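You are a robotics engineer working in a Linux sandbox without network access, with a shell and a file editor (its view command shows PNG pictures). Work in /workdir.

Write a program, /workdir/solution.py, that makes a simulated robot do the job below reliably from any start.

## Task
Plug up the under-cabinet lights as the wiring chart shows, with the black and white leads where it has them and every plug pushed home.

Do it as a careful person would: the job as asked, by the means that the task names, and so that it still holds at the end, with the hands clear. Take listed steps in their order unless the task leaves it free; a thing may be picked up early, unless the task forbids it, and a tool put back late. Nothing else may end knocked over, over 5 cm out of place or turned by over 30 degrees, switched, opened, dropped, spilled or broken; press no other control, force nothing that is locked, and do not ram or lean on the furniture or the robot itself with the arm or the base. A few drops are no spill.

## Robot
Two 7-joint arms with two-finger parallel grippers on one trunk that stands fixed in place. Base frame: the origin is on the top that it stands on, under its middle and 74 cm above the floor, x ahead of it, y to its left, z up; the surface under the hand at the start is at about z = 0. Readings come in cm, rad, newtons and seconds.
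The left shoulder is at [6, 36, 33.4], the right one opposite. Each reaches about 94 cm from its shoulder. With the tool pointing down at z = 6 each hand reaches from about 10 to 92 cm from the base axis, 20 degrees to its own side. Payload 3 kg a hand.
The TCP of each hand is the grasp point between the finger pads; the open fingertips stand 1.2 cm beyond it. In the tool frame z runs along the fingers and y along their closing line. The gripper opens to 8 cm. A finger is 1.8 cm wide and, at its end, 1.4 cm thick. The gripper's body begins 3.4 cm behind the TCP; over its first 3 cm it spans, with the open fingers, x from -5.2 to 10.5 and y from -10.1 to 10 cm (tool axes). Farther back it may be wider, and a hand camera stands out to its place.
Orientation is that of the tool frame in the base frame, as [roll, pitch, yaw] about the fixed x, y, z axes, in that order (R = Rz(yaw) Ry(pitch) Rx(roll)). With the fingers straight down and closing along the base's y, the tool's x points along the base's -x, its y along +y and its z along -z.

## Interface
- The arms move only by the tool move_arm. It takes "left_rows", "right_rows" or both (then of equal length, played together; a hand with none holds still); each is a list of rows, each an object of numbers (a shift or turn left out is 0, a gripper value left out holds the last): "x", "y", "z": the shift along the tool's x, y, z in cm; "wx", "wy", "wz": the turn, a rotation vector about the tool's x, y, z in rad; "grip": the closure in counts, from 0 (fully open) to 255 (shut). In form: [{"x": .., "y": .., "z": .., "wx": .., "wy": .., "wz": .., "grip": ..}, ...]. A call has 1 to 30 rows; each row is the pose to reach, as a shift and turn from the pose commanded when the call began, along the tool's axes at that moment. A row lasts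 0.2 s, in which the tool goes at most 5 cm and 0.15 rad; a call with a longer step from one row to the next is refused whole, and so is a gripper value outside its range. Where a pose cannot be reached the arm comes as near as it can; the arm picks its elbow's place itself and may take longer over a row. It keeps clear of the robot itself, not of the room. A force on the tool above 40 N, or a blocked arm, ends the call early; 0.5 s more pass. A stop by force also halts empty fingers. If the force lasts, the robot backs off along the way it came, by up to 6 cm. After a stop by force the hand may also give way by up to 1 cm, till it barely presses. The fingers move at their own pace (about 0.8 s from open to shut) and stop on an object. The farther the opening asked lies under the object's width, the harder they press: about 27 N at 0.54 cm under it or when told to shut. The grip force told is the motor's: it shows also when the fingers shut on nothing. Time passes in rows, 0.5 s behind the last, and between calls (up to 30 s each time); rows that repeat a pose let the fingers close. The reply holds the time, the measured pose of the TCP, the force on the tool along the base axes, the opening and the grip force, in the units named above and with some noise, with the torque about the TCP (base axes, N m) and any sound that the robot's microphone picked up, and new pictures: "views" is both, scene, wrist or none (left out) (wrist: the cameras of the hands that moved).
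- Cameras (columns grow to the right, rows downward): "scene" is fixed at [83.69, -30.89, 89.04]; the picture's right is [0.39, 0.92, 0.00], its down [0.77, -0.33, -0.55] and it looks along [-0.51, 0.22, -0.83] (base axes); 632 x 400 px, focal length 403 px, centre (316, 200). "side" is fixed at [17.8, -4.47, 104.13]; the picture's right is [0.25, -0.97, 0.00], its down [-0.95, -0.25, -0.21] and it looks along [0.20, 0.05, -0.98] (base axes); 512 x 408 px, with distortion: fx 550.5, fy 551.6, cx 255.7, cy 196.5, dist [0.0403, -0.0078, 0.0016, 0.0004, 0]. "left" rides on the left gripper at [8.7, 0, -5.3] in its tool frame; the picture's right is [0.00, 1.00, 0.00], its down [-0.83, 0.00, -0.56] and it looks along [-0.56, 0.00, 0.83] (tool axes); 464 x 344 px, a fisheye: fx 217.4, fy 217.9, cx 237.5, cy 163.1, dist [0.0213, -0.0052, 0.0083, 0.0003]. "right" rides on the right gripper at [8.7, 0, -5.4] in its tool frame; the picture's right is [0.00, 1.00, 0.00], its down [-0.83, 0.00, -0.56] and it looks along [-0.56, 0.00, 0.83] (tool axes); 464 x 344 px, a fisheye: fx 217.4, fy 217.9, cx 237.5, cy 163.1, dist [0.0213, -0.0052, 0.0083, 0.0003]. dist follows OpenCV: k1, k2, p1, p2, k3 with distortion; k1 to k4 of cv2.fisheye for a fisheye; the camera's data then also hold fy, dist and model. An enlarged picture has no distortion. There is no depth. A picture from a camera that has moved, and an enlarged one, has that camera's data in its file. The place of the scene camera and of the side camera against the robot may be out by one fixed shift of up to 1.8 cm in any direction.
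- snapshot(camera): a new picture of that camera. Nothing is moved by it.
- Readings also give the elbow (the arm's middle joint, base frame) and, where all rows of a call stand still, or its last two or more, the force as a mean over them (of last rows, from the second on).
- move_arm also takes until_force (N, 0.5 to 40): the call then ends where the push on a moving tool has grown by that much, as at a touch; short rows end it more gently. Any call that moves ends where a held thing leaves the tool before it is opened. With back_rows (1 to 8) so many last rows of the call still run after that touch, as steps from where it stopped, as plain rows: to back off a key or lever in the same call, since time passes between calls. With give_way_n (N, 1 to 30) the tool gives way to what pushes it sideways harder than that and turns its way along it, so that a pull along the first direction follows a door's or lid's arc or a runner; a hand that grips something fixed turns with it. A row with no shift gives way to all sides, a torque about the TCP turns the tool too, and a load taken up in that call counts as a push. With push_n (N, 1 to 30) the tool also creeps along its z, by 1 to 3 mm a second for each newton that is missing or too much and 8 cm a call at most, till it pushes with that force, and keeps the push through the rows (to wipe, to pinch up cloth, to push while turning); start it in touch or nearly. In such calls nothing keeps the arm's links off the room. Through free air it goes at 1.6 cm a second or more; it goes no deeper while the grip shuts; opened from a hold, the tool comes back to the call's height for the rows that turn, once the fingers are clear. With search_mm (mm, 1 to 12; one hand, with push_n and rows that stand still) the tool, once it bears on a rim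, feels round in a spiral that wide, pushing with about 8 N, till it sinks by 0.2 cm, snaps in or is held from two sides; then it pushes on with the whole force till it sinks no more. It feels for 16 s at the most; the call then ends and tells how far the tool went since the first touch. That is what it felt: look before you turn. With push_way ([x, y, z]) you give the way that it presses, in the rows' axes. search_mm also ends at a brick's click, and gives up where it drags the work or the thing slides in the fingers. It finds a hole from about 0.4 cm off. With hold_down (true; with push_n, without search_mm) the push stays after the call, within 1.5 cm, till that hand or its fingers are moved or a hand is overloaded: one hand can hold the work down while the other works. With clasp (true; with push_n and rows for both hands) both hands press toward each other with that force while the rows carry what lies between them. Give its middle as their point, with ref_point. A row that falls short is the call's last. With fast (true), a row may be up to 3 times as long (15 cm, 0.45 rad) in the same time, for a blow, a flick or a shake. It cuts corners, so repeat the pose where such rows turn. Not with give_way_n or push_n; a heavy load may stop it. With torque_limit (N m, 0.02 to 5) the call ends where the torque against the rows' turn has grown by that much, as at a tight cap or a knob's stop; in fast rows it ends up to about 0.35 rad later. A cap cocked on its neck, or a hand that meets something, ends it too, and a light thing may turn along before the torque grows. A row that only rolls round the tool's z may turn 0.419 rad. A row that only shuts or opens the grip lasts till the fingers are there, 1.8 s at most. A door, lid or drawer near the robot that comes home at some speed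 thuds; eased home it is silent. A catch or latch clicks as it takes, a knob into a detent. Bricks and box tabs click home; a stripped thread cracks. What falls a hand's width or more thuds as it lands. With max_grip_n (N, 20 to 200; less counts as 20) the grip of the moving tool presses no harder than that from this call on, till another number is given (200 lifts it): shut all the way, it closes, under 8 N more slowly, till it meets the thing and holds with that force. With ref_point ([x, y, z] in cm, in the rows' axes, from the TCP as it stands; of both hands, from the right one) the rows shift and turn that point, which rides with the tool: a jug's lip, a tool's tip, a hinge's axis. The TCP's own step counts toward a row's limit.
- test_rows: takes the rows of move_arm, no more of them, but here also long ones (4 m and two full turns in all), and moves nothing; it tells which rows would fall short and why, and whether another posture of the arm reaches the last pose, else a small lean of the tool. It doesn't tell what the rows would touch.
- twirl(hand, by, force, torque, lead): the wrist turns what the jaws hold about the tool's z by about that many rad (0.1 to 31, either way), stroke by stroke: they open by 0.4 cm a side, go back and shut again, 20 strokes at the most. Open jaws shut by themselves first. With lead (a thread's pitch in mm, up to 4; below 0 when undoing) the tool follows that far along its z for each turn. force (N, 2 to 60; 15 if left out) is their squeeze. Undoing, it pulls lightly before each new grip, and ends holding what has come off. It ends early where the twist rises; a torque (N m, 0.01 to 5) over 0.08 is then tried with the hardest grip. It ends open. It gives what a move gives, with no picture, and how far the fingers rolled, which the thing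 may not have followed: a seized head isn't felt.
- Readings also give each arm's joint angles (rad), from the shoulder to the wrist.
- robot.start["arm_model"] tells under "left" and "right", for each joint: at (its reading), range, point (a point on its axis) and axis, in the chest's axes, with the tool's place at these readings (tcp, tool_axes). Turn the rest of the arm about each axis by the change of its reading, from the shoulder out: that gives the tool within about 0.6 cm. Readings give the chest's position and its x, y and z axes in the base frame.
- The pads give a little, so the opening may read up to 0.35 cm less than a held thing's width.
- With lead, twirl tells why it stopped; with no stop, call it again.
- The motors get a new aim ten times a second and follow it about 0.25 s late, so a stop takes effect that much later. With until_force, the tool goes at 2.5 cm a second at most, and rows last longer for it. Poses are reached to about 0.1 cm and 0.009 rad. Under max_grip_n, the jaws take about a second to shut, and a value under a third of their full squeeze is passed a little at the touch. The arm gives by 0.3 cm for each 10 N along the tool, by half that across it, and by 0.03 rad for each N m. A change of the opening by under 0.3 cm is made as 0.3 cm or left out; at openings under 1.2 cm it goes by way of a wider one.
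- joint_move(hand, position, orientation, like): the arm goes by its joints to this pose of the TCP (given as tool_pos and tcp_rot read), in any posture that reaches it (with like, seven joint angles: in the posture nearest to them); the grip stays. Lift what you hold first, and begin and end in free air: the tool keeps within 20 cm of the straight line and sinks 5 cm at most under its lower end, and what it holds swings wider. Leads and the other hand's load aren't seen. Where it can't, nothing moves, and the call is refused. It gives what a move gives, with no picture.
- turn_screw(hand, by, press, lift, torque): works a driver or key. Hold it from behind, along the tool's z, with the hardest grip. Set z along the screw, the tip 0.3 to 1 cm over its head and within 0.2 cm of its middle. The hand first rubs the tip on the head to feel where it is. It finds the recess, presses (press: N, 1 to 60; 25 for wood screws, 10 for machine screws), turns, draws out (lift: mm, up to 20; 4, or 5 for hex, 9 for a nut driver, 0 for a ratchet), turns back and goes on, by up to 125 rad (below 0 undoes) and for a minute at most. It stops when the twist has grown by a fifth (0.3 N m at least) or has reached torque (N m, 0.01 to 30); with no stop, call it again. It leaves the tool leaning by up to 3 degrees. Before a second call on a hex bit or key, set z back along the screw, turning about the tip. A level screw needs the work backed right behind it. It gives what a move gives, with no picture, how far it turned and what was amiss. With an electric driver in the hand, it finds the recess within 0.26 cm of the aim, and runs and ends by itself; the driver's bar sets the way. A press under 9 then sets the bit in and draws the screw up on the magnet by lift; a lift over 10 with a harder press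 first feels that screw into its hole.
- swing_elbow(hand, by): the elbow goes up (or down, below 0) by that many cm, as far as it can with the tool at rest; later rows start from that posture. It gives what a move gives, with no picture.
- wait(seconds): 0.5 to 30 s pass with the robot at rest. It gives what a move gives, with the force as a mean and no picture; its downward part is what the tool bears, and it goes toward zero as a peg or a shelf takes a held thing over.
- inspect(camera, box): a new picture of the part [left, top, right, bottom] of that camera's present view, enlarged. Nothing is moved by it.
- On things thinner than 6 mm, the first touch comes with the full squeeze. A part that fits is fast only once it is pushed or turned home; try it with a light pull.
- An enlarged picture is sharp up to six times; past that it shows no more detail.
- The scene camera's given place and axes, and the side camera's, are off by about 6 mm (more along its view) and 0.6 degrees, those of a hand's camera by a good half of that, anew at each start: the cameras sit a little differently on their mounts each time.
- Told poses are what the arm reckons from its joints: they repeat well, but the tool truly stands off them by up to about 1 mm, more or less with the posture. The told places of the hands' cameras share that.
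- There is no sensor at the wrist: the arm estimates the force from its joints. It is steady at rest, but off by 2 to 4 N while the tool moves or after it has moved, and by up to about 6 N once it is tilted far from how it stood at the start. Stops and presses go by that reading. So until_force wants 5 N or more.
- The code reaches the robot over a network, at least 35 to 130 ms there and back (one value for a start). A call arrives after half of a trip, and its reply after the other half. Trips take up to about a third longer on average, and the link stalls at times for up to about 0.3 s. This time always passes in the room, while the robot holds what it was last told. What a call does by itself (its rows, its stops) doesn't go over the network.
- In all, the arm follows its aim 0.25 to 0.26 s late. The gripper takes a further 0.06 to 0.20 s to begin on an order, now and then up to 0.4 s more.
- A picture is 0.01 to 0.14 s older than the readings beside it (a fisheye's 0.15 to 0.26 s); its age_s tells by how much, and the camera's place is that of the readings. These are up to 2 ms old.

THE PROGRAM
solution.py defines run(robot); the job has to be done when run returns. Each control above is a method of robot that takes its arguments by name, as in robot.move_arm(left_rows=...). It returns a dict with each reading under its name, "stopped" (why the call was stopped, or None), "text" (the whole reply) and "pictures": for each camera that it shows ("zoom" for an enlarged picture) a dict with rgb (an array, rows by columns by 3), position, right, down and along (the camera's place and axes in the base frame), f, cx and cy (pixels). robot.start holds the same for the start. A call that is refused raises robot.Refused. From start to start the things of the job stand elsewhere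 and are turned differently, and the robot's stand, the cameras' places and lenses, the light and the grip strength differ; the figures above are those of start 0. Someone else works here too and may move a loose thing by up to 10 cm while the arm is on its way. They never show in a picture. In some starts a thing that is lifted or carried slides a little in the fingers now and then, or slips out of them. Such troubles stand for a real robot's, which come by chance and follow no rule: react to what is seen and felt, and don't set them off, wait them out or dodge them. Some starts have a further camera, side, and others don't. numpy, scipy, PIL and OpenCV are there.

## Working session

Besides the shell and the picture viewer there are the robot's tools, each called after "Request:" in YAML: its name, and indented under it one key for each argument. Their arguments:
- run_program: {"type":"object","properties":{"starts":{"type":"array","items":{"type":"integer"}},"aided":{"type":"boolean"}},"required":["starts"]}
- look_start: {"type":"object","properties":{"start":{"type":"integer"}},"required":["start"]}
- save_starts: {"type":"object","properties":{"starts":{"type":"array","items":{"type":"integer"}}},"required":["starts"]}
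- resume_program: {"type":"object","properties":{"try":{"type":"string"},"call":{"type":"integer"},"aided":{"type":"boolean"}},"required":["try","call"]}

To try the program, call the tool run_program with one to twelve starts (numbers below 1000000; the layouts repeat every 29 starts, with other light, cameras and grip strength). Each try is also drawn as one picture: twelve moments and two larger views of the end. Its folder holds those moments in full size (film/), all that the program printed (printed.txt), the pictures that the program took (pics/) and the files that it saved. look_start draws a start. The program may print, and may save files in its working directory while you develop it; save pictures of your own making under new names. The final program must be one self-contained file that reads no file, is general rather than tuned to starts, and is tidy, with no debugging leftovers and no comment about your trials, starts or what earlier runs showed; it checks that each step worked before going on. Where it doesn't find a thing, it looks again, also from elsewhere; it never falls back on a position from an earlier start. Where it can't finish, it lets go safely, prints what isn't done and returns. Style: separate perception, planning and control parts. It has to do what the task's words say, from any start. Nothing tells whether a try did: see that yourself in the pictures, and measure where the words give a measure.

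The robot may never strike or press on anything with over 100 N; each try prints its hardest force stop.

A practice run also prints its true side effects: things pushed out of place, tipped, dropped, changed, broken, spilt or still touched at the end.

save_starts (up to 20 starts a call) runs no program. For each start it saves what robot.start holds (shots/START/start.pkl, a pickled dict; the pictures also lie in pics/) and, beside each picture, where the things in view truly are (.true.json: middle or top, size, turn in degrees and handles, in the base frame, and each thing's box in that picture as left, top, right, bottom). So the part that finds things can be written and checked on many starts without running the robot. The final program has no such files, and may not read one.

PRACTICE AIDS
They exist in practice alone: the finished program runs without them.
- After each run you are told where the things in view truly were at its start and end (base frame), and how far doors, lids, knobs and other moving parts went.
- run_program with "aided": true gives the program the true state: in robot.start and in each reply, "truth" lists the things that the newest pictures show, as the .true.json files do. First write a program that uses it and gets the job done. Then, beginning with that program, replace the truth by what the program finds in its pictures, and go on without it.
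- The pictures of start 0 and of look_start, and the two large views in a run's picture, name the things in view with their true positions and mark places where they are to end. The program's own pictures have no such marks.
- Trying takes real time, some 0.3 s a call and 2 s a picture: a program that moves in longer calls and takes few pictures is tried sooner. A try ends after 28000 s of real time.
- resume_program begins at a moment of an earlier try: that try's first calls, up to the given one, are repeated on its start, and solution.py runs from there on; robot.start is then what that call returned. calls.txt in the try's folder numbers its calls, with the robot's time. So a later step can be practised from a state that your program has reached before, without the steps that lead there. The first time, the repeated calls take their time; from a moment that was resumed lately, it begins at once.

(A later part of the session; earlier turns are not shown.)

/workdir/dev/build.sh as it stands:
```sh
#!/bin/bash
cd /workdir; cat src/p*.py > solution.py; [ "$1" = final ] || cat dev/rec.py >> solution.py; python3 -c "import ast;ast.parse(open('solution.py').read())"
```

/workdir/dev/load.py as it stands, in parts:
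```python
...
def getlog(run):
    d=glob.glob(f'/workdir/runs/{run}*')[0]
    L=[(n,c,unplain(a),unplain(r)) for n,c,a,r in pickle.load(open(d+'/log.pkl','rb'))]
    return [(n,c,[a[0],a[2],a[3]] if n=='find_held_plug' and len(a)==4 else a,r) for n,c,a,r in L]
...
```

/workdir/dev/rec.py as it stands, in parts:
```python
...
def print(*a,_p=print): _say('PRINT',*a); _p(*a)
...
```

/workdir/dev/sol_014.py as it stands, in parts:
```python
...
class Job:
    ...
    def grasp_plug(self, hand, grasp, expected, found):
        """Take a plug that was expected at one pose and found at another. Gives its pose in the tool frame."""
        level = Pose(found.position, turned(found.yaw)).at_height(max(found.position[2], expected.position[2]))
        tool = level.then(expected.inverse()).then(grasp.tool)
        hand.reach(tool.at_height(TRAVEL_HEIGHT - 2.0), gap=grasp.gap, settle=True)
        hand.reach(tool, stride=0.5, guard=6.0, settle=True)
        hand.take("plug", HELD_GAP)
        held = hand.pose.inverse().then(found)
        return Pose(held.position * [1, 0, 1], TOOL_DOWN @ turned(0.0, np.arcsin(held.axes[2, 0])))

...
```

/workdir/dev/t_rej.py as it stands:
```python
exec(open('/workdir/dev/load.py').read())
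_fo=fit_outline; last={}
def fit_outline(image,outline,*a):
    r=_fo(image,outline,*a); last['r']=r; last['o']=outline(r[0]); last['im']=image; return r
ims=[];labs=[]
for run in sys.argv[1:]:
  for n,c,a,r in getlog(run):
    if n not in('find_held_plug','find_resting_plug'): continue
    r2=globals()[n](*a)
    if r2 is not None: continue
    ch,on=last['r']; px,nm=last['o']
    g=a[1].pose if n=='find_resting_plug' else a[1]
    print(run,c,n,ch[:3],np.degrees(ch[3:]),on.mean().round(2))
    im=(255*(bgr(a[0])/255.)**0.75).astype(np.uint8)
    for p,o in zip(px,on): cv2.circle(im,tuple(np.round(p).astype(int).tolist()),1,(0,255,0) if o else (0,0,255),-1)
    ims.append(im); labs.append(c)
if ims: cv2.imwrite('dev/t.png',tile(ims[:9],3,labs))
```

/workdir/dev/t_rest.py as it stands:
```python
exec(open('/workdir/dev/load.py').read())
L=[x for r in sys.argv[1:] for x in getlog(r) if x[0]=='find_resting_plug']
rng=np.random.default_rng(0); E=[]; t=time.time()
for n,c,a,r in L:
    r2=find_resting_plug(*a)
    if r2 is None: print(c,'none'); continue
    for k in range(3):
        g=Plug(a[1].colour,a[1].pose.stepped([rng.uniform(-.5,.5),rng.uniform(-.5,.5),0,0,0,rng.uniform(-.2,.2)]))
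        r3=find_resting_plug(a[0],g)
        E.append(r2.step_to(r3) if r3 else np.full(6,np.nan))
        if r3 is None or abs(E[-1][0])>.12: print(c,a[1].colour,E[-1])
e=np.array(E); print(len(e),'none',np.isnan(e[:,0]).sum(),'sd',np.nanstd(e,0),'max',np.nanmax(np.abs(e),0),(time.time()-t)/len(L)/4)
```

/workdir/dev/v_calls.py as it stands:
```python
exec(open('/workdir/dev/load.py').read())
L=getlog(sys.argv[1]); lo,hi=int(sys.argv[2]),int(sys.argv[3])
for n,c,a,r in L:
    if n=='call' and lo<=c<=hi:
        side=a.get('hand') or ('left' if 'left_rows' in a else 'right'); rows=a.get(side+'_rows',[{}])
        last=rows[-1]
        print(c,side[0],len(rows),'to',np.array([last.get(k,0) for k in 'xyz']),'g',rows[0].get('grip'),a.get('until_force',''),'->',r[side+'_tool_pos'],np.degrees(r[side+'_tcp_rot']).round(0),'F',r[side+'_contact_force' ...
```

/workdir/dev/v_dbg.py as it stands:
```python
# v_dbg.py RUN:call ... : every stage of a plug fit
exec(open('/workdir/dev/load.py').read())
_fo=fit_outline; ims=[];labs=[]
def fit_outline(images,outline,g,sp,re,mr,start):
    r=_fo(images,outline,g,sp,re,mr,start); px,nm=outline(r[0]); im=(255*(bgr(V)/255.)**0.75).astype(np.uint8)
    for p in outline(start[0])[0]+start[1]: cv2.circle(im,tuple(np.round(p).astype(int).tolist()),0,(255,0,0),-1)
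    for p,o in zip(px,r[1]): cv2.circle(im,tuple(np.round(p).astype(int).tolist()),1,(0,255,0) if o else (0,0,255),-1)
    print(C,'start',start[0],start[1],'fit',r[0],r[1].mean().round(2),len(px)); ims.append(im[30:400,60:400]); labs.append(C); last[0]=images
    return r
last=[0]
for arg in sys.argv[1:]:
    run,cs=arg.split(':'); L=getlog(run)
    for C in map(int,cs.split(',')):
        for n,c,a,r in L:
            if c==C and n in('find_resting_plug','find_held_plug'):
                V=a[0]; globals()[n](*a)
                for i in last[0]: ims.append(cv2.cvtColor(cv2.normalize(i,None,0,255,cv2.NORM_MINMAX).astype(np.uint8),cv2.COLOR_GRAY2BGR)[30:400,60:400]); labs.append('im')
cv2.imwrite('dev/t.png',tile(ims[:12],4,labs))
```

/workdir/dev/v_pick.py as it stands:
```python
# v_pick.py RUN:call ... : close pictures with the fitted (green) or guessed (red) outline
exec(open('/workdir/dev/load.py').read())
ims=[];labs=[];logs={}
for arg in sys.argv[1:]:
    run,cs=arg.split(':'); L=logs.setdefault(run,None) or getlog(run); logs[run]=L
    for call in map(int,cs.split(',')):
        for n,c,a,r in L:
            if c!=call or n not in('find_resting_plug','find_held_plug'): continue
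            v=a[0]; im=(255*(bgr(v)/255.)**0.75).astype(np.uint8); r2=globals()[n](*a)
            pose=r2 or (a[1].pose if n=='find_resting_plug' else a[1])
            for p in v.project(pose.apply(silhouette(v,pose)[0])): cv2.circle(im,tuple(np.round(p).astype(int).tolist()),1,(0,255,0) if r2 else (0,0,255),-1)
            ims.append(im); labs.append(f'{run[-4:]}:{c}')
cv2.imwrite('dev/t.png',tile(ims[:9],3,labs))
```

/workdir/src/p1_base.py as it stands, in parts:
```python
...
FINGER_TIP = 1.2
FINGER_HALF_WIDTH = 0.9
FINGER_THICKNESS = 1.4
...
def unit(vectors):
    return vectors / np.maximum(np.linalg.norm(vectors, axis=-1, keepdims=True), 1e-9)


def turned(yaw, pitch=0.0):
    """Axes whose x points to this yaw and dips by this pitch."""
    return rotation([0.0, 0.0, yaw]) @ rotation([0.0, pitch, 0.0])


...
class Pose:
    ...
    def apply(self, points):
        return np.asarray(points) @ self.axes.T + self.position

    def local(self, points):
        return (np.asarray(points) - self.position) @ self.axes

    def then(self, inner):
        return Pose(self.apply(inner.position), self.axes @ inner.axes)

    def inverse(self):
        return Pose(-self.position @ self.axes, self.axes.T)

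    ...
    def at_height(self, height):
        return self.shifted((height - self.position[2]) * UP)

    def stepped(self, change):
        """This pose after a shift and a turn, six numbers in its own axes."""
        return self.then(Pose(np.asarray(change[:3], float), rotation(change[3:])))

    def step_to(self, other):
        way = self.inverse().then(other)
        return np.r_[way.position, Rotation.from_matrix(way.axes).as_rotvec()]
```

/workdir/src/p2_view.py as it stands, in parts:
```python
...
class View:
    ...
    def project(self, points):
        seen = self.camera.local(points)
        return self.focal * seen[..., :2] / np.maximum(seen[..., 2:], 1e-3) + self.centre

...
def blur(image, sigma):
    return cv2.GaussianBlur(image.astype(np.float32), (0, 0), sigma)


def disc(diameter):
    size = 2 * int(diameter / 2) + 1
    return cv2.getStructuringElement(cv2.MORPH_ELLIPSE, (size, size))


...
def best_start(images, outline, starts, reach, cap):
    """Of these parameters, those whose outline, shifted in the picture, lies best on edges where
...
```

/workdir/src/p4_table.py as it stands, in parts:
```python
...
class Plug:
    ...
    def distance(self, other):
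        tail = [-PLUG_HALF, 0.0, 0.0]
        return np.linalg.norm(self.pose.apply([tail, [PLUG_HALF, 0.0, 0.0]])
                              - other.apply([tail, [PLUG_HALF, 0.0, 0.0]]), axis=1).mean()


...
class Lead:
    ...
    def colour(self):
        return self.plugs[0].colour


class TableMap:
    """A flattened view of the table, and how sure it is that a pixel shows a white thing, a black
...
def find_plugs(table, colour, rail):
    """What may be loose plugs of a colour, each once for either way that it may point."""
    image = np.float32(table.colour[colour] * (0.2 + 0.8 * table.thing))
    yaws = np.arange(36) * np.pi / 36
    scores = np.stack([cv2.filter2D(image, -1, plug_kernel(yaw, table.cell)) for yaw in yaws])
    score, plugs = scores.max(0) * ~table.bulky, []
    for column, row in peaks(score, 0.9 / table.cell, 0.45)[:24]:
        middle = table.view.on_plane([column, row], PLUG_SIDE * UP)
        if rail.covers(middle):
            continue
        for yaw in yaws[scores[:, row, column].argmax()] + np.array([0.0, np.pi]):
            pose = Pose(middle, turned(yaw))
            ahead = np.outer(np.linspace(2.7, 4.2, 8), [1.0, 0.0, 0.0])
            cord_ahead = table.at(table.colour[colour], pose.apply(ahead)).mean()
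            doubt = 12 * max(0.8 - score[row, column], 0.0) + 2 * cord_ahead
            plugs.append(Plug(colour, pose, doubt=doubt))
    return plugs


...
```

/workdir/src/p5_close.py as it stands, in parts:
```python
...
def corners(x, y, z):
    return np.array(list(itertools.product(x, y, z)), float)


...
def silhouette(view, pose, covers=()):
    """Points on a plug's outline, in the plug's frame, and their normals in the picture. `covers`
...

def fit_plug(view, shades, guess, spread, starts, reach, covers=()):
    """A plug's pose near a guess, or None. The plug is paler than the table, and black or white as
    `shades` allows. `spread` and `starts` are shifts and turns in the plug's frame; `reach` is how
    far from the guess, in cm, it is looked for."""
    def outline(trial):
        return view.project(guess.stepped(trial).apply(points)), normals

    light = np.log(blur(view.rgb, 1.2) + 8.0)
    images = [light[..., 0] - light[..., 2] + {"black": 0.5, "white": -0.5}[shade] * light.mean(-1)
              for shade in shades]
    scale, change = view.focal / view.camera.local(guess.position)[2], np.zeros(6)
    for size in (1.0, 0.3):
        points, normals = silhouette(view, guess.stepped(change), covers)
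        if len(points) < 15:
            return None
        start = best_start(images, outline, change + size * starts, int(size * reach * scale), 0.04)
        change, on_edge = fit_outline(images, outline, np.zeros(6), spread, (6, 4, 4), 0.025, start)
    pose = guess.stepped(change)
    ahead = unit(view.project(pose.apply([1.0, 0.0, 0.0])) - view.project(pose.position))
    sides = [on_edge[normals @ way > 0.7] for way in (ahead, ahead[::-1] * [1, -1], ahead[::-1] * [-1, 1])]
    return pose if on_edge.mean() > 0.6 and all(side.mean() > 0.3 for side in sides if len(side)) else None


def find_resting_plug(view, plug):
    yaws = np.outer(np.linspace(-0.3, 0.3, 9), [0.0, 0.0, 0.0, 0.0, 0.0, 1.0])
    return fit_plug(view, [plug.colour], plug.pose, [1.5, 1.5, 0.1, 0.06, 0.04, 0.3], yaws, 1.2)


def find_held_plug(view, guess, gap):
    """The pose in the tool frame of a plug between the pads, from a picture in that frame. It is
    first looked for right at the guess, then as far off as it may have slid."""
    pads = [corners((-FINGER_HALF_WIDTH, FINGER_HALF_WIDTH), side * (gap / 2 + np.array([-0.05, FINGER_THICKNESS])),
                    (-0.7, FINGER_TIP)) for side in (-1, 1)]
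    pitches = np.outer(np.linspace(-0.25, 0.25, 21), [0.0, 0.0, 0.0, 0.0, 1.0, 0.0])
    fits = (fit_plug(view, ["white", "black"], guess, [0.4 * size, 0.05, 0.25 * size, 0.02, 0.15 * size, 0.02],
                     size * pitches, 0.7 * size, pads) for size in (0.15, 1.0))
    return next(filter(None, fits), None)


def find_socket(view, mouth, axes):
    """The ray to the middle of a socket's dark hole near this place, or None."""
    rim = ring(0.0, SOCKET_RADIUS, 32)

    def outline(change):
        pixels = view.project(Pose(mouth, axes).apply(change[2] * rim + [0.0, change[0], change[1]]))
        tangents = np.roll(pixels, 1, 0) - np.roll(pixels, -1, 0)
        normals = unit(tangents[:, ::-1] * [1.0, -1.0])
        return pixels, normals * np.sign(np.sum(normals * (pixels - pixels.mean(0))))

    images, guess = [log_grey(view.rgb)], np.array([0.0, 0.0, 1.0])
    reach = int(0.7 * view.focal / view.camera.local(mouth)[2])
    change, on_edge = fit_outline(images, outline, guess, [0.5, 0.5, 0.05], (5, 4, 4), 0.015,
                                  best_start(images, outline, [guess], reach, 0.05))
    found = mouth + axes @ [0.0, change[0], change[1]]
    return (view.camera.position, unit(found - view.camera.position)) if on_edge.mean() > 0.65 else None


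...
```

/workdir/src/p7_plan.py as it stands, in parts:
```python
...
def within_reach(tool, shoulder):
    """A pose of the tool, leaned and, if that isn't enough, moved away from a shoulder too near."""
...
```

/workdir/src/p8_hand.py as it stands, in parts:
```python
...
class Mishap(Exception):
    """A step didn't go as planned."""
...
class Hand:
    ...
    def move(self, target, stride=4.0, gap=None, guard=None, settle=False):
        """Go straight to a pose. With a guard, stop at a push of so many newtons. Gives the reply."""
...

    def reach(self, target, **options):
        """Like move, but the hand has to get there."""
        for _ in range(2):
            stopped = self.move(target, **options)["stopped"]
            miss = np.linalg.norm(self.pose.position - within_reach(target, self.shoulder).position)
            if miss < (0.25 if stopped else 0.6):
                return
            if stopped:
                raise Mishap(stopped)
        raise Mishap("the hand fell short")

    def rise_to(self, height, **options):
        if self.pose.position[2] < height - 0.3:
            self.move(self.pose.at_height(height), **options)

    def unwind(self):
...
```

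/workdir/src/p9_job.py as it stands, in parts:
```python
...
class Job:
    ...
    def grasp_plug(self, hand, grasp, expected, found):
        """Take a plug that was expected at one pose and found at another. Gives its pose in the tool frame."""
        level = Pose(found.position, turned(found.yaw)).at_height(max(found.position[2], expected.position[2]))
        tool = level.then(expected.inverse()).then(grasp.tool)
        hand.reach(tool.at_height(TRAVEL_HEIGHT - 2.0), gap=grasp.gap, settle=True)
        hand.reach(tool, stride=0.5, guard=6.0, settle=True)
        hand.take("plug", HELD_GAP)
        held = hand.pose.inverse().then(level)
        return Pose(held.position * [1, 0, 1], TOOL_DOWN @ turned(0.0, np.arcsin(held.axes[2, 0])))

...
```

View /workdir/dev/t.png

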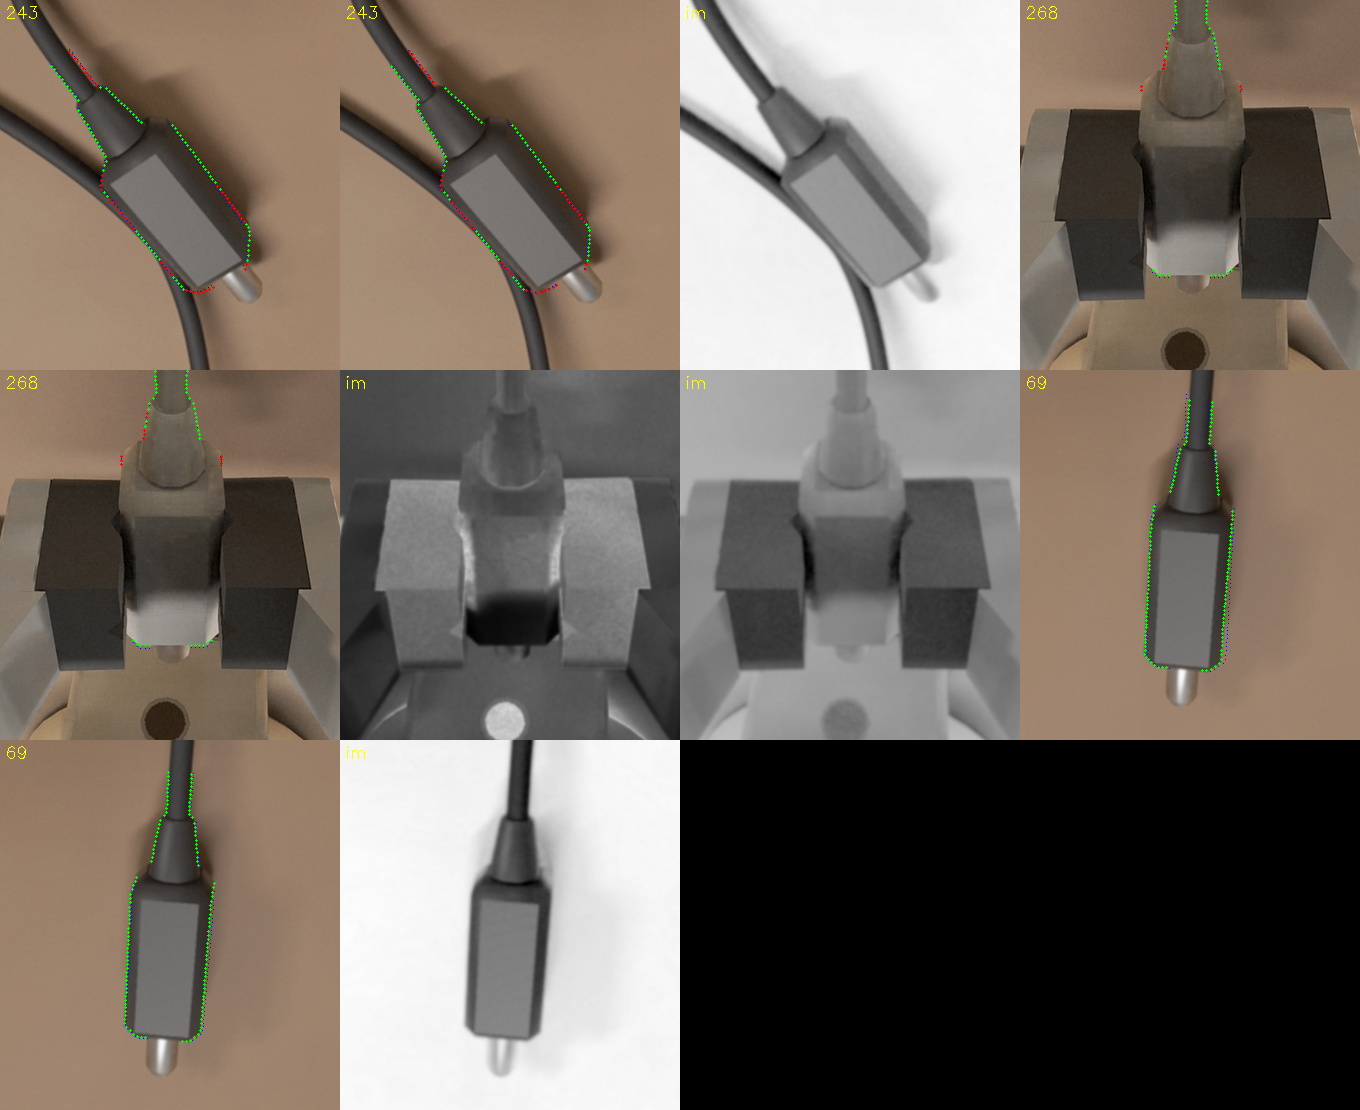

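```bash
cd /workdir && python3 - <<'EOF'
p='src/p5_close.py'; s=open(p).read()
old=s[s.index('def fit_plug'):s.index('def find_socket')]
new='''def fit_plug(view, shades, guess, spread, starts, reach, covers=()):
    """A plug's pose near a guess, and the share of its outline that the picture bears out: in all,
    at the front and on the poorer flank. The plug is paler than the table, and black or white as
    `shades` allows. `spread` and `starts` are shifts and turns in the plug's frame; `reach` is how
    far from the guess, in cm, it is looked for."""
    def outline(trial):
        return view.project(guess.stepped(trial).apply(points)), normals

    light = np.log(blur(view.rgb, 1.2) + 8.0)
    images = [light[..., 0] - light[..., 2] + {"black": 0.5, "white": -0.5}[shade] * light.mean(-1)
              for shade in shades]
    scale, change = view.focal / view.camera.local(guess.position)[2], np.zeros(6)
    for size in (1.0, 0.3):
        points, normals = silhouette(view, guess.stepped(change), covers)
        if len(points) < 15:
            return guess, 0.0, 0.0, 0.0
        start = best_start(images, outline, change + size * starts, int(size * reach * scale), 0.04)
        change, on_edge = fit_outline(images, outline, np.zeros(6), spread, (6, 4, 4), 0.025, start)
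    pose = guess.stepped(change)
    ahead = unit(view.project(pose.apply([1.0, 0.0, 0.0])) - view.project(pose.position))
    sides = [normals @ way > 0.7 for way in (ahead, ahead[::-1] * [1, -1], ahead[::-1] * [-1, 1])]
    front, *flanks = [on_edge[side].sum() / max(side.sum(), 1) for side in sides]
    return pose, on_edge.mean(), front, min(flanks)


def find_resting_plug(view, plug):
    """The pose of a plug that lies level, on the table or in a socket, or None."""
    yaws = np.outer(np.linspace(-0.3, 0.3, 9), [0.0, 0.0, 0.0, 0.0, 0.0, 1.0])
    pose, whole, _, flank = fit_plug(view, [plug.colour], plug.pose, [1.5, 1.5, 0.03, 0.06, 0.04, 0.3], yaws, 1.2)
    level = Pose(pose.position, turned(pose.yaw)).at_height(plug.pose.position[2])
    return level if whole > 0.6 and flank > 0.3 else None


def find_held_plug(view, guess, gap):
    """The pose in the tool frame of a plug between the pads, from a picture in that frame, or None.
    It is first looked for right at the guess, then as far off as it may have slid."""
    pads = [corners((-FINGER_HALF_WIDTH, FINGER_HALF_WIDTH), side * (gap / 2 + np.array([-0.05, FINGER_THICKNESS])),
                    (-0.7, FINGER_TIP)) for side in (-1, 1)]
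    pitches = np.outer(np.linspace(-0.25, 0.25, 21), [0.0, 0.0, 0.0, 0.0, 1.0, 0.0])
    for size in (0.15, 1.0):
        spread = [0.4 * size, 0.05, 0.25 * size, 0.02, 0.15 * size, 0.02]
        pose, whole, front, flank = fit_plug(view, ["white", "black"], guess, spread, size * pitches, 0.7 * size, pads)
        if whole > 0.6 and front > 0.4 and flank > 0.3:
            return pose
    return None


'''
s=s.replace(old,new); open(p,'w').write(s)
p='src/p9_job.py'; s=open(p).read()
s=s.replace('''        level = Pose(found.position, turned(found.yaw)).at_height(max(found.position[2], expected.position[2]))
        tool = level.then(''','''        tool = found.then(''').replace("hand.pose.inverse().then(level)","hand.pose.inverse().then(found)")
open(p,'w').write(s)
p='src/p4_table.py'; s=open(p).read()
s=s.replace('''    image = np.float32(table.colour[colour] * (0.2 + 0.8 * table.thing))
''','''    uncrossed = cv2.morphologyEx(np.float32(table.colour[colour]), cv2.MORPH_CLOSE, disc(0.8 / table.cell))
    image = np.float32(np.maximum(uncrossed * table.thing, table.colour[colour] * (0.2 + 0.8 * table.thing)))
''')
open(p,'w').write(s)
p='src/p8_hand.py'; s=open(p).read()
old=s[s.index('    def reach('):s.index('    def rise_to')]
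new='''    def reach(self, target, **options):
        """Like move, but the hand has to get there. It tries on for as long as it gains ground, as
        the force reading alone can stop it."""
        goal, last_miss = within_reach(target, self.shoulder).position, np.inf
        for _ in range(3):
            stopped = self.move(target, **options)["stopped"]
            miss = np.linalg.norm(self.pose.position - goal)
            if miss < (0.25 if stopped else 0.6):
                return
            if miss > last_miss - 0.3:
                break
            last_miss = miss
        raise Mishap(stopped or "the hand fell short")

'''
s=s.replace(old,new); open(p,'w').write(s)
EOF
cat dev/v_map.py; cat > dev/t_surv.py <<'EOF'
# replays all surveys of runs; compares the chosen plug with the close look that followed, and leads with the logged ones
exec(open('/workdir/dev/load.py').read())
for run in sys.argv[1:]:
    L=getlog(run); out=[]; E=[]
    for i,(n,c,a,r) in enumerate(L):
        if n=='table': table=TableMap(*a)
        if n=='find_rail': rail=r
        if n=='find_resting_plug' and a[1].socket is None:
            f=find_resting_plug(*a); ps=find_plugs(table,a[1].colour,rail); ref=f or a[1].pose
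            p=min(ps,key=lambda p:p.distance(ref)); e=ref.step_to(p.pose); e0=ref.step_to(a[1].pose)
            E.append((e[0],e[1],e[5],e0[0],e0[1],e0[5],p.doubt,a[1].doubt,len(ps)))
            if f is None or abs(e[5])>.1: print(run,c,f is not None,np.array(E[-1]))
    print(run,np.mean(E,0),np.std(E,0))
EOF
(python3 dev/t_surv.py 015_start63 015_start58 014_start7 > /tmp/h.txt & python3 dev/t_surv.py 014_start9 015_start60 015_start75; wait; cat /tmp/h.txt)
```

```text
exec(open('/workdir/dev/load.py').read())
L=getlog(sys.argv[1]); sel=[int(x) for x in sys.argv[2:]]
print([c for n,c,a,r in L if n=='table']); ims=[]
for n,c,a,r in L:
    if n=='table' and c in sel:
        table=TableMap(*a); leads=[l for n2,c2,a2,r2 in L if n2=='find_leads' and c2==c for l in r2]
        im=draw_leads(table,leads); cv2.putText(im,str(c),(5,450),0,0.6,(0,255,255),1); ims.append(im)
cv2.imwrite('dev/t.png',np.vstack(ims))
014_start9 [ 0.05 -0.04 -0.    0.04 -0.04 -0.01  0.    0.   21.12] [0.24 0.1  0.04 0.25 0.1  0.04 0.01 0.01 9.  ]
015_start60 [-0.15 -0.19 -0.   -0.17 -0.19 -0.    0.03  0.03 20.83] [ 0.37  0.28  0.03  0.36  0.28  0.03  0.08  0.08 10.15]
015_start75 279 False [ 0.74 -0.43 -0.52  0.    0.    0.    0.    2.12  6.  ]
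015_start75 [ 0.26 -0.19 -0.06  0.19 -0.16 -0.03  0.09  0.33 18.5 ] [ 0.15  0.25  0.12  0.13  0.24  0.03  0.29  0.68 13.29]
015_start63 [-0.13  0.08 -0.   -0.13  0.08 -0.    0.1   0.1  17.41] [0.24 0.11 0.02 0.24 0.11 0.02 0.2  0.2  8.48]
015_start58 [-0.02 -0.16 -0.01 -0.02 -0.16 -0.01  0.01  0.01 16.59] [0.13 0.09 0.04 0.13 0.09 0.04 0.01 0.01 8.7 ]
014_start7 [ 0.02  0.07  0.    0.03  0.06  0.    0.01  0.01 21.07] [ 0.12  0.22  0.03  0.14  0.22  0.04  0.02  0.02 12.06]
```

```bash
cd /workdir && dev/build.sh && cp solution.py dev/sol_016.py
cat > dev/summ.sh <<'EOF'
#!/bin/bash
# summ.sh RUNPREFIX : the unusual lines of each log
for d in /workdir/runs/$1*; do echo "# $(basename $d) steps $(grep -c '^== call' $d/log.txt) drags $(grep -c DRAG $d/log.txt)"; grep -E "PRINT (The|Not|Stop|Trace)|NONE|NO STEP|couldn|heard: (thud|cr)" $d/log.txt | cut -c1-130
awk '/held_plug \[/{s=$0; gsub(/[][]/," "); if ($3^2>0.04 || $5^2>0.03 || $7^2>12) print s}' $d/log.txt; done
EOF
chmod +x dev/summ.sh
```

```text
(no output)
```

Request:
run_program:
  starts: [59,61,62,64,66,68,69,83]

```text
start 59: the program ran to its end; ended at 901 s after 445 calls; force stops 0; side effects: none; picture: runs/016_start59/film.png
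truly, at the start (base frame, cm): black lead middle [25.9, 27.6, 0.3]; black plug middle [36.9, 31.1, 0.7], turned -89.0 degrees; black plug middle [37.2, 24.3, 0.7], turned -94.0 degrees; black lead middle [31.9, 26.7, 0.4]; black plug middle [43.5, 29.9, 0.7], turned -90.0 degrees; black plug middle [42.3, 22.8, 0.7], turned -88.0 degrees; white lead middle [28.3, 4.7, 0.3]; white plug middle [37.1, 12.3, 0.7], turned -67.0 degrees; white plug middle [39.9, 5.9, 0.7], turned -67.0 degrees; white lead middle [31.4, -5.4, 0.3]; white plug middle [42.9, -4.1, 0.7], turned -101.0 degrees; white plug middle [41.6, -11.0, 0.7], turned -101.0 degrees; white lead middle [32.7, -19.5, 0.3]; white plug middle [43.7, -15.9, 0.7], turned -87.0 degrees; white plug middle [44.0, -22.9, 0.7], turned -91.0 degrees; white lead middle [31.4, -25.3, 0.3]
truly, at the end (base frame, cm): black lead middle [36.7, 34.7, 1.8]; black plug middle [47.1, 41.5, 3.5], turned -90.0 degrees; black plug middle [47.1, 33.0, 3.5], turned -90.0 degrees; black lead middle [37.1, 22.1, 1.9]; black plug middle [47.1, 28.0, 3.5], turned -90.0 degrees; black plug middle [47.1, 11.7, 3.5], turned -90.0 degrees; white lead middle [36.4, 13.3, 1.6]; white plug middle [47.1, 20.0, 3.5], turned -90.0 degrees; white plug middle [47.1, 6.9, 3.5], turned -90.0 degrees; white lead middle [36.4, -4.6, 1.6]; white plug middle [47.1, 2.1, 3.5], turned -90.0 degrees; white plug middle [47.1, -11.0, 3.5], turned -90.0 degrees; white lead middle [36.8, -12.1, 1.7]; white plug middle [47.1, -2.7, 3.5], turned -90.0 degrees; white plug middle [47.1, -19.5, 3.5], turned -89.0 degrees; white lead middle [36.4, -32.7, 1.6]
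The plug for LIGHT BAR LINK needs another try: the plug didn't snap home
The plug for LIGHT BAR LINK needs another try: the plug isn't where it lay
The plug for LIGHT BAR LINK needs another try: the plug isn't where it lay
The plug for LIGHT BAR LINK needs another try: the plug isn't where it lay
Every plug is home.

start 61: the program ran to its end; ended at 671 s after 332 calls; force stops 0; side effects: none; picture: runs/016_start61/film.png
truly, at the start (base frame, cm): black lead middle [25.8, 45.7, 0.3]; black plug middle [37.5, 44.6, 0.7], turned -114.0 degrees; black plug middle [34.6, 38.2, 0.7], turned -114.0 degrees; black lead middle [31.4, 26.1, 0.3]; black plug middle [41.8, 31.1, 0.7], turned -82.0 degrees; black plug middle [42.8, 24.2, 0.7], turned -82.0 degrees; white lead middle [28.3, 10.1, 0.3]; white plug middle [39.6, 13.9, 0.7], turned -87.0 degrees; white plug middle [39.1, 6.9, 0.7], turned -90.0 degrees; white lead middle [24.3, 2.1, 0.4]; white plug middle [36.0, 2.6, 0.7], turned -101.0 degrees; white plug middle [34.0, -3.9, 0.7], turned -108.0 degrees; white lead middle [21.8, -15.9, 0.3]; white plug middle [31.9, -10.2, 0.7], turned -78.0 degrees; white plug middle [33.3, -17.1, 0.7], turned -78.0 degrees; white lead middle [29.9, -32.1, 0.3]
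truly, at the end (base frame, cm): black lead middle [36.2, 36.7, 1.7]; black plug middle [47.1, 41.5, 3.5], turned -90.0 degrees; black plug middle [47.1, 33.0, 3.5], turned -90.0 degrees; black lead middle [36.6, 19.7, 1.8]; black plug middle [47.1, 28.0, 3.5], turned -90.0 degrees; black plug middle [47.1, 11.7, 3.5], turned -90.0 degrees; white lead middle [36.4, 13.4, 1.6]; white plug middle [47.1, 20.0, 3.5], turned -90.0 degrees; white plug middle [47.1, 6.9, 3.5], turned -90.0 degrees; white lead middle [36.4, -4.2, 1.6]; white plug middle [47.1, 2.1, 3.5], turned -90.0 degrees; white plug middle [47.1, -11.0, 3.5], turned -90.0 degrees; white lead middle [36.7, -11.4, 1.8]; white plug middle [47.1, -2.7, 3.5], turned -90.0 degrees; white plug middle [47.1, -19.5, 3.5], turned -90.0 degrees; white lead middle [36.2, -31.5, 1.7]
Every plug is home.

start 62: the program ran to its end; ended at 626 s after 329 calls; force stops 0; side effects: none; picture: runs/016_start62/film.png
truly, at the start (base frame, cm): black lead middle [28.8, 43.9, 0.3]; black plug middle [40.4, 42.6, 0.7], turned -114.0 degrees; black plug middle [37.5, 36.2, 0.7], turned -114.0 degrees; black lead middle [25.6, 31.1, 0.3]; black plug middle [36.9, 28.4, 0.7], turned -121.0 degrees; black plug middle [33.3, 22.4, 0.7], turned -121.0 degrees; white lead middle [31.5, 13.4, 0.3]; white plug middle [42.6, 16.9, 0.7], turned -90.0 degrees; white plug middle [42.6, 9.9, 0.7], turned -90.0 degrees; white lead middle [31.7, -10.1, 0.4]; white plug middle [41.1, -3.1, 0.7], turned -70.0 degrees; white plug middle [43.1, -9.7, 0.7], turned -75.0 degrees; white lead middle [31.8, -18.8, 0.3]; white plug middle [43.1, -16.1, 0.7], turned -94.0 degrees; white plug middle [42.5, -23.1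, 0.7], turned -95.0 degrees; white lead middle [28.7, -36.1, 0.3]
truly, at the end (base frame, cm): black lead middle [36.2, 37.0, 1.7]; black plug middle [47.1, 41.5, 3.5], turned -90.0 degrees; black plug middle [47.1, 33.0, 3.5], turned -90.0 degrees; black lead middle [36.6, 20.0, 1.8]; black plug middle [47.1, 28.0, 3.5], turned -90.0 degrees; black plug middle [47.1, 11.7, 3.5], turned -91.0 degrees; white lead middle [36.4, 13.6, 1.7]; white plug middle [47.1, 20.0, 3.5], turned -90.0 degrees; white plug middle [47.1, 6.9, 3.5], turned -90.0 degrees; white lead middle [36.4, -4.8, 1.6]; white plug middle [47.1, 2.1, 3.5], turned -90.0 degrees; white plug middle [47.1, -11.0, 3.5], turned -90.0 degrees; white lead middle [36.7, -10.8, 1.7]; white plug middle [47.1, -2.7, 3.5], turned -90.0 degrees; white plug middle [47.1, -19.5, 3.5], turned -90.0 degrees; white lead middle [36.2, -31.5, 1.7]
Every plug is home.

start 64: the program ran to its end; ended at 667 s after 329 calls; force stops 0; side effects: none; picture: runs/016_start64/film.png
truly, at the start (base frame, cm): black lead middle [28.4, 42.4, 0.3]; black plug middle [39.8, 44.8, 0.7], turned -96.0 degrees; black plug middle [39.1, 37.9, 0.7], turned -96.0 degrees; black lead middle [31.2, 28.2, 0.3]; black plug middle [41.9, 32.8, 0.7], turned -84.0 degrees; black plug middle [42.6, 25.8, 0.7], turned -84.0 degrees; white lead middle [25.4, 16.9, 0.3]; white plug middle [37.0, 15.7, 0.7], turned -114.0 degrees; white plug middle [34.2, 9.3, 0.7], turned -114.0 degrees; white lead middle [24.5, 2.0, 0.3]; white plug middle [35.7, 5.1, 0.7], turned -92.0 degrees; white plug middle [35.4, -1.9, 0.7], turned -92.0 degrees; white lead middle [32.0, -6.0, 0.3]; white plug middle [44.1, -5.2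, 0.7], turned -114.0 degrees; white plug middle [41.2, -11.6, 0.7], turned -114.0 degrees; white lead middle [27.8, -30.3, 0.3]
truly, at the end (base frame, cm): black lead middle [36.2, 42.5, 1.7]; black plug middle [47.0, 46.5, 3.5], turned -90.0 degrees; black plug middle [47.0, 38.0, 3.5], turned -90.0 degrees; black lead middle [36.6, 25.0, 1.6]; black plug middle [47.1, 33.0, 3.5], turned -90.0 degrees; black plug middle [47.1, 16.7, 3.5], turned -90.0 degrees; white lead middle [36.4, 18.7, 1.7]; white plug middle [47.1, 25.0, 3.5], turned -90.0 degrees; white plug middle [47.1, 11.9, 3.5], turned -90.0 degrees; white lead middle [36.4, 0.7, 1.7]; white plug middle [47.1, 7.1, 3.5], turned -90.0 degrees; white plug middle [47.1, -6.0, 3.5], turned -90.0 degrees; white lead middle [36.8, -7.2, 1.8]; white plug middle [47.1, 2.3, 3.5], turned -90.0 degrees; white plug middle [47.1, -14.5, 3.5], turned -90.0 degrees; white lead middle [36.2, -26.7, 1.7]
Every plug is home.

start 66: the program ran to its end; ended at 643 s after 332 calls; force stops 0; side effects: none; picture: runs/016_start66/film.png
truly, at the start (base frame, cm): black lead middle [29.1, 29.6, 0.5]; black plug middle [35.4, 39.2, 0.7], turned -56.0 degrees; black plug middle [39.9, 34.1, 0.7], turned -52.0 degrees; black lead middle [30.8, 25.0, 0.3]; black plug middle [42.4, 26.6, 0.7], turned -98.0 degrees; black plug middle [41.1, 19.7, 0.7], turned -100.0 degrees; white lead middle [27.8, 11.3, 0.3]; white plug middle [39.3, 12.8, 0.7], turned -100.0 degrees; white plug middle [38.1, 5.9, 0.7], turned -100.0 degrees; white lead middle [27.7, -0.6, 0.3]; white plug middle [39.3, -1.6, 0.7], turned -113.0 degrees; white plug middle [36.6, -8.1, 0.7], turned -113.0 degrees; white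 lead middle [31.1, -12.3, 0.3]; white plug middle [42.4, -15.0, 0.7], turned -121.0 degrees; white plug middle [38.8, -21.0, 0.7], turned -121.0 degrees; white lead middle [29.8, -31.5, 0.3]
truly, at the end (base frame, cm): black lead middle [36.2, 37.0, 1.8]; black plug middle [47.0, 41.5, 3.6], turned -90.0 degrees; black plug middle [47.1, 33.0, 3.5], turned -90.0 degrees; black lead middle [36.6, 19.9, 1.6]; black plug middle [47.1, 28.0, 3.5], turned -90.0 degrees; black plug middle [47.1, 11.7, 3.5], turned -90.0 degrees; white lead middle [36.4, 13.6, 1.7]; white plug middle [47.1, 20.0, 3.5], turned -90.0 degrees; white plug middle [47.1, 6.9, 3.5], turned -90.0 degrees; white lead middle [36.4, -4.3, 1.7]; white plug middle [47.1, 2.1, 3.5], turned -90.0 degrees; white plug middle [47.1, -11.0, 3.5], turned -90.0 degrees; white lead middle [36.7, -11.0, 1.7]; white plug middle [47.1, -2.7, 3.5], turned -90.0 degrees; white plug middle [47.1, -19.5, 3.5], turned -90.0 degrees; white lead middle [36.2, -31.4, 1.7]
Every plug is home.

start 68: the program ran to its end; ended at 730 s after 378 calls; force stops 1, the hardest at 40 N; side effects: none; picture: runs/016_start68/film.png
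truly, at the start (base frame, cm): black lead middle [24.2, 37.6, 0.3]; black plug middle [35.2, 41.2, 0.7], turned -90.0 degrees; black plug middle [35.3, 34.2, 0.7], turned -90.0 degrees; black lead middle [28.3, 20.7, 0.3]; black plug middle [39.6, 23.5, 0.7], turned -94.0 degrees; black plug middle [39.1, 16.5, 0.7], turned -94.0 degrees; white lead middle [29.1, 6.8, 0.3]; white plug middle [39.5, 11.8, 0.7], turned -82.0 degrees; white plug middle [40.5, 4.9, 0.7], turned -82.0 degrees; white lead middle [28.6, -3.2, 0.3]; white plug middle [40.0, -1.0, 0.7], turned -97.0 degrees; white plug middle [39.2, -8.0, 0.7], turned -97.0 degrees; white lead middle [24.0, -14.2, 0.3]; white plug middle [35.6, -13.5, 0.7], turned -104.0 degrees; white plug middle [33.9, -20.3, 0.7], turned -104.0 degrees; white lead middle [26.4, -34.5, 0.3]
truly, at the end (base frame, cm): black lead middle [36.2, 37.0, 1.7]; black plug middle [47.1, 41.5, 3.5], turned -90.0 degrees; black plug middle [47.1, 33.0, 3.5], turned -90.0 degrees; black lead middle [36.6, 19.9, 1.6]; black plug middle [47.1, 28.0, 3.5], turned -90.0 degrees; black plug middle [47.1, 11.7, 3.5], turned -90.0 degrees; white lead middle [36.4, 13.2, 1.7]; white plug middle [47.1, 20.0, 3.5], turned -90.0 degrees; white plug middle [47.1, 6.9, 3.5], turned -90.0 degrees; white lead middle [36.4, -4.6, 1.7]; white plug middle [47.1, 2.1, 3.5], turned -90.0 degrees; white plug middle [47.1, -11.0, 3.5], turned -90.0 degrees; white lead middle [36.7, -11.2, 1.8]; white plug middle [47.1, -2.7, 3.5], turned -90.0 degrees; white plug middle [47.1, -19.5, 3.5], turned -90.0 degrees; white lead middle [36.2, -31.8, 1.8]
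The plug for SPLITTER C needs another try: the plug didn't snap home
Every plug is home.

start 69: the program ran to its end; ended at 955 s after 535 calls; force stops 0; side effects: none; picture: runs/016_start69/film.png
truly, at the start (base frame, cm): black lead middle [27.4, 27.8, 0.3]; black plug middle [39.0, 27.7, 0.7], turned -108.0 degrees; black plug middle [36.8, 21.0, 0.7], turned -108.0 degrees; black lead middle [29.4, 1.6, 0.4]; black plug middle [39.8, 7.0, 0.7], turned -79.0 degrees; black plug middle [40.8, 0.1, 0.7], turned -82.0 degrees; white lead middle [26.0, -4.7, 0.3]; white plug middle [37.5, -6.6, 0.7], turned -115.0 degrees; white plug middle [34.4, -12.8, 0.7], turned -117.0 degrees; white lead middle [31.4, -16.3, 0.4]; white plug middle [41.5, -13.0, 0.7], turned -81.0 degrees; white plug middle [42.6, -19.9, 0.7], turned -81.0 degrees; white lead middle [24.7, -25.5, 0.3]; white plug middle [36.2, -26.6, 0.7], turned -113.0 degrees; white plug middle [33.5, -33.1, 0.7], turned -113.0 degrees; white lead middle [33.3, -36.0, 0.3]
truly, at the end (base frame, cm): black lead middle [36.2, 27.5, 1.7]; black plug middle [47.1, 31.5, 3.5], turned -90.0 degrees; black plug middle [47.1, 23.0, 3.5], turned -90.0 degrees; black lead middle [36.6, 9.4, 1.7]; black plug middle [47.1, 18.0, 3.5], turned -90.0 degrees; black plug middle [47.1, 1.7, 3.5], turned -90.0 degrees; white lead middle [36.4, 3.5, 1.6]; white plug middle [47.1, 10.0, 3.5], turned -90.0 degrees; white plug middle [47.1, -3.1, 3.5], turned -90.0 degrees; white lead middle [38.3, -10.7, 1.7]; white plug middle [46.5, -9.7, 0.7], turned -126.0 degrees; white plug middle [47.1, -21.0, 3.5], turned -90.0 degrees; white lead middle [36.6, -21.2, 1.6]; white plug middle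 [47.0, -12.8, 3.4], turned -86.0 degrees; white plug middle [47.1, -29.5, 3.5], turned -90.0 degrees; white lead middle [38.9, -47.0, 1.8]
The plug for SPLITTER B needs another try: stopped in row 2 (right hand): the force on the tool changed by as much as was asked; the commanded pose now lies on the row's line, as far along as the tool got
The plug for SPLITTER B needs another try: stopped in row 2 (right hand): the force on the tool changed by as much as was asked; the commanded pose now lies on the row's line, as far along as the tool got
The plug for SPLITTER B needs another try: stopped in row 2 (right hand): the force on the tool changed by as much as was asked; the commanded pose now lies on the row's line, as far along as the tool got
Not plugged: SPLITTER B

start 83: the program ran to its end; ended at 581 s after 298 calls; force stops 0; side effects: none; picture: runs/016_start83/film.png
truly, at the start (base frame, cm): black lead middle [23.0, 55.3, 0.3]; black plug middle [34.2, 52.3, 0.7], turned -123.0 degrees; black plug middle [30.5, 46.4, 0.7], turned -123.0 degrees; black lead middle [28.4, 37.0, 0.3]; black plug middle [39.9, 38.8, 0.7], turned -98.0 degrees; black plug middle [38.9, 31.9, 0.7], turned -98.0 degrees; white lead middle [32.2, 24.6, 0.3]; white plug middle [43.7, 26.4, 0.7], turned -98.0 degrees; white plug middle [42.7, 19.5, 0.7], turned -98.0 degrees; white lead middle [28.5, 13.6, 0.3]; white plug middle [39.9, 11.3, 0.7], turned -119.0 degrees; white plug middle [36.5, 5.2, 0.7], turned -119.0 degrees; white lead middle [21.1, 0.4, 0.3]; white plug middle [32.5, -2.0, 0.7], turned -120.0 degrees; white plug middle [29.0, -8.1, 0.7], turned -120.0 degrees; white lead middle [20.9, -15.8, 0.3]
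truly, at the end (base frame, cm): black lead middle [36.2, 47.5, 1.7]; black plug middle [47.1, 51.5, 3.5], turned -90.0 degrees; black plug middle [47.1, 43.0, 3.5], turned -90.0 degrees; black lead middle [36.6, 30.0, 1.8]; black plug middle [47.1, 38.0, 3.5], turned -90.0 degrees; black plug middle [47.1, 21.7, 3.5], turned -90.0 degrees; white lead middle [36.4, 23.4, 1.7]; white plug middle [47.1, 30.0, 3.5], turned -90.0 degrees; white plug middle [47.1, 16.9, 3.5], turned -90.0 degrees; white lead middle [36.4, 5.7, 1.7]; white plug middle [47.1, 12.1, 3.5], turned -90.0 degrees; white plug middle [47.1, -1.0, 3.5], turned -90.0 degrees; white lead middle [36.7, -1.0, 1.8]; white plug middle [47.1, 7.3, 3.5], turned -89.0 degrees; white plug middle [47.1, -9.5, 3.5], turned -90.0 degrees; white lead middle [36.2, -21.5, 1.7]
Every plug is home.
```

```bash
cd /workdir; dev/summ.sh 016; grep "^== call\|PRINT\|unwind" runs/016_start69/log.txt | cut -c1-140
```

```text
# 016_start59 steps 21 drags 6
PRINT The plug for LIGHT BAR LINK needs another try: the plug didn't snap home
108 resting_plug NONE
110 resting_plug NONE
112 resting_plug NONE
306 resting_plug NONE
PRINT The plug for LIGHT BAR LINK needs another try: the plug isn't where it lay
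315 resting_plug NONE
348 resting_plug NONE
PRINT The plug for LIGHT BAR LINK needs another try: the plug isn't where it lay
357 resting_plug NONE
374 resting_plug NONE
PRINT The plug for LIGHT BAR LINK needs another try: the plug isn't where it lay
383 resting_plug NONE
406 held_plug [ 0.2  -0.01  0.02] [0.  7.8 0.1]
# 016_start61 steps 14 drags 2
# 016_start62 steps 14 drags 2
# 016_start64 steps 14 drags 2
256 held_plug NONE
# 016_start66 steps 14 drags 2
35 held_plug [ 0.22  0.   -0.16] [0.  0.  0.3]
97 held_plug [ 0.23  0.   -0.16] [ 0.1 -0.3  0.4]
# 016_start68 steps 16 drags 3
PRINT The plug for SPLITTER C needs another try: the plug didn't snap home
213 resting_plug NONE
215 resting_plug NONE
217 resting_plug NONE
159 held_plug [ 0.24 -0.01 -0.16] [ 0.   0.2 -0.5]
# 016_start69 steps 21 drags 0
PRINT The plug for SPLITTER B needs another try: stopped in row 2 (right hand): the force on the tool changed by as much as was as
PRINT The plug for SPLITTER B needs another try: stopped in row 2 (right hand): the force on the tool changed by as much as was as
PRINT The plug for SPLITTER B needs another try: stopped in row 2 (right hand): the force on the tool changed by as much as was as
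== call 287 NO STEP
304 resting_plug NONE
306 resting_plug NONE
308 resting_plug NONE
== call 322 NO STEP
339 resting_plug NONE
341 resting_plug NONE
343 resting_plug NONE
== call 357 NO STEP
374 resting_plug NONE
376 resting_plug NONE
378 resting_plug NONE
== call 393 NO STEP
410 resting_plug NONE
412 resting_plug NONE
414 resting_plug NONE
== call 429 NO STEP
446 resting_plug NONE
448 resting_plug NONE
450 resting_plug NONE
== call 465 NO STEP
482 resting_plug NONE
484 resting_plug NONE
486 resting_plug NONE
== call 501 NO STEP
518 resting_plug NONE
520 resting_plug NONE
522 resting_plug NONE
PRINT Not plugged: SPLITTER B
95 held_plug [ 0.22  0.   -0.12] [-0.1  1.3  0. ]
115 held_plug [ 0.26  0.01 -0.17] [ 0.   0.3 -0. ]
# 016_start83 steps 12 drags 0
== call 26 step PUCK 2 white right [ 42.5 -20.1] yaw 10 clash 0.0 pitch 0.0 cost 0.14
== call 46 step SUPPLY OUT black left [38.8 27.6] yaw -15 clash 0.0 pitch 0.0 cost 0.2
== call 67 step DIMMER IN black left [36.6 20.9] yaw -20 clash 0.0 pitch 0.0 cost -0.46
== call 87 step SPLITTER IN black left [40.6  0. ] yaw 5 clash 0.0 pitch 0.0 cost 0.22
== call 107 step DIMMER OUT black left [39.7  7. ] yaw 0 clash 0.0 pitch 0.0 cost -0.4
== call 127 step PUCK 3 white right [ 41.1 -35.9] yaw -15 clash 0.0 pitch 0.0 cost 0.25
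== call 148 step LIGHT BAR LINK white right [ 42.7 -29.9] yaw 10 clash 0.0 pitch 0.0 cost -0.5
== call 168 step PUCK 1 white left [37.  -3.1] yaw -55 clash 0.0 pitch 0.0 cost 0.39
== call 189 step SPLITTER A white right [ 34.2 -13.5] yaw -55 clash 0.0 pitch 0.0 cost -0.21
== call 210 step SPLITTER C white right [ 36.2 -26.9] yaw -25 clash 0.0 pitch 0.0 cost 2.21
== call 230 step LIGHT BAR IN white right [ 33.6 -33.3] yaw -60 clash 0.0 pitch 0.12 cost -0.29
  call 251 unwind right [0.845, -0.084, -0.103, 1.634, 0.339, 1.953, 0.813] [34.03, -0.4, 53.47] 512.6
== call 251 step SPLITTER B white right [46.2 -9.8] yaw -35 clash 0.55 pitch 0.0 cost 7.46
PRINT The plug for SPLITTER B needs another try: stopped in row 2 (right hand): the force on the tool changed by as much as was asked; the c
== call 263 step SPLITTER B white right [46.2 -9.8] yaw -35 clash 0.46 pitch 0.0 cost 10.22
PRINT The plug for SPLITTER B needs another try: stopped in row 2 (right hand): the force on the tool changed by as much as was asked; the c
== call 275 step SPLITTER B white right [46.2 -9.9] yaw -35 clash 0.48 pitch 0.0 cost 13.84
PRINT The plug for SPLITTER B needs another try: stopped in row 2 (right hand): the force on the tool changed by as much as was asked; the c
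== call 287 NO STEP
== call 322 NO STEP
== call 357 NO STEP
  call 393 unwind right [0.915, -0.091, -0.171, 1.641, 0.337, 1.943, 0.81] [34.06, -0.44, 53.53] 739.7
== call 393 NO STEP
  call 429 unwind right [1.019, 0.054, -0.103, 1.464, 0.368, 1.88, 0.981] [30.65, 9.46, 53.97] 794.1
== call 429 NO STEP
  call 465 unwind right [1.016, -0.201, -0.428, 1.74, 0.246, 2.025, 0.674] [36.75, -10.52, 53.35] 848.5
== call 465 NO STEP
  call 501 unwind right [0.937, -0.086, -0.194, 1.635, 0.339, 1.946, 0.815] [34.19, -0.43, 53.55] 902.1
== call 501 NO STEP
PRINT Not plugged: SPLITTER B
```

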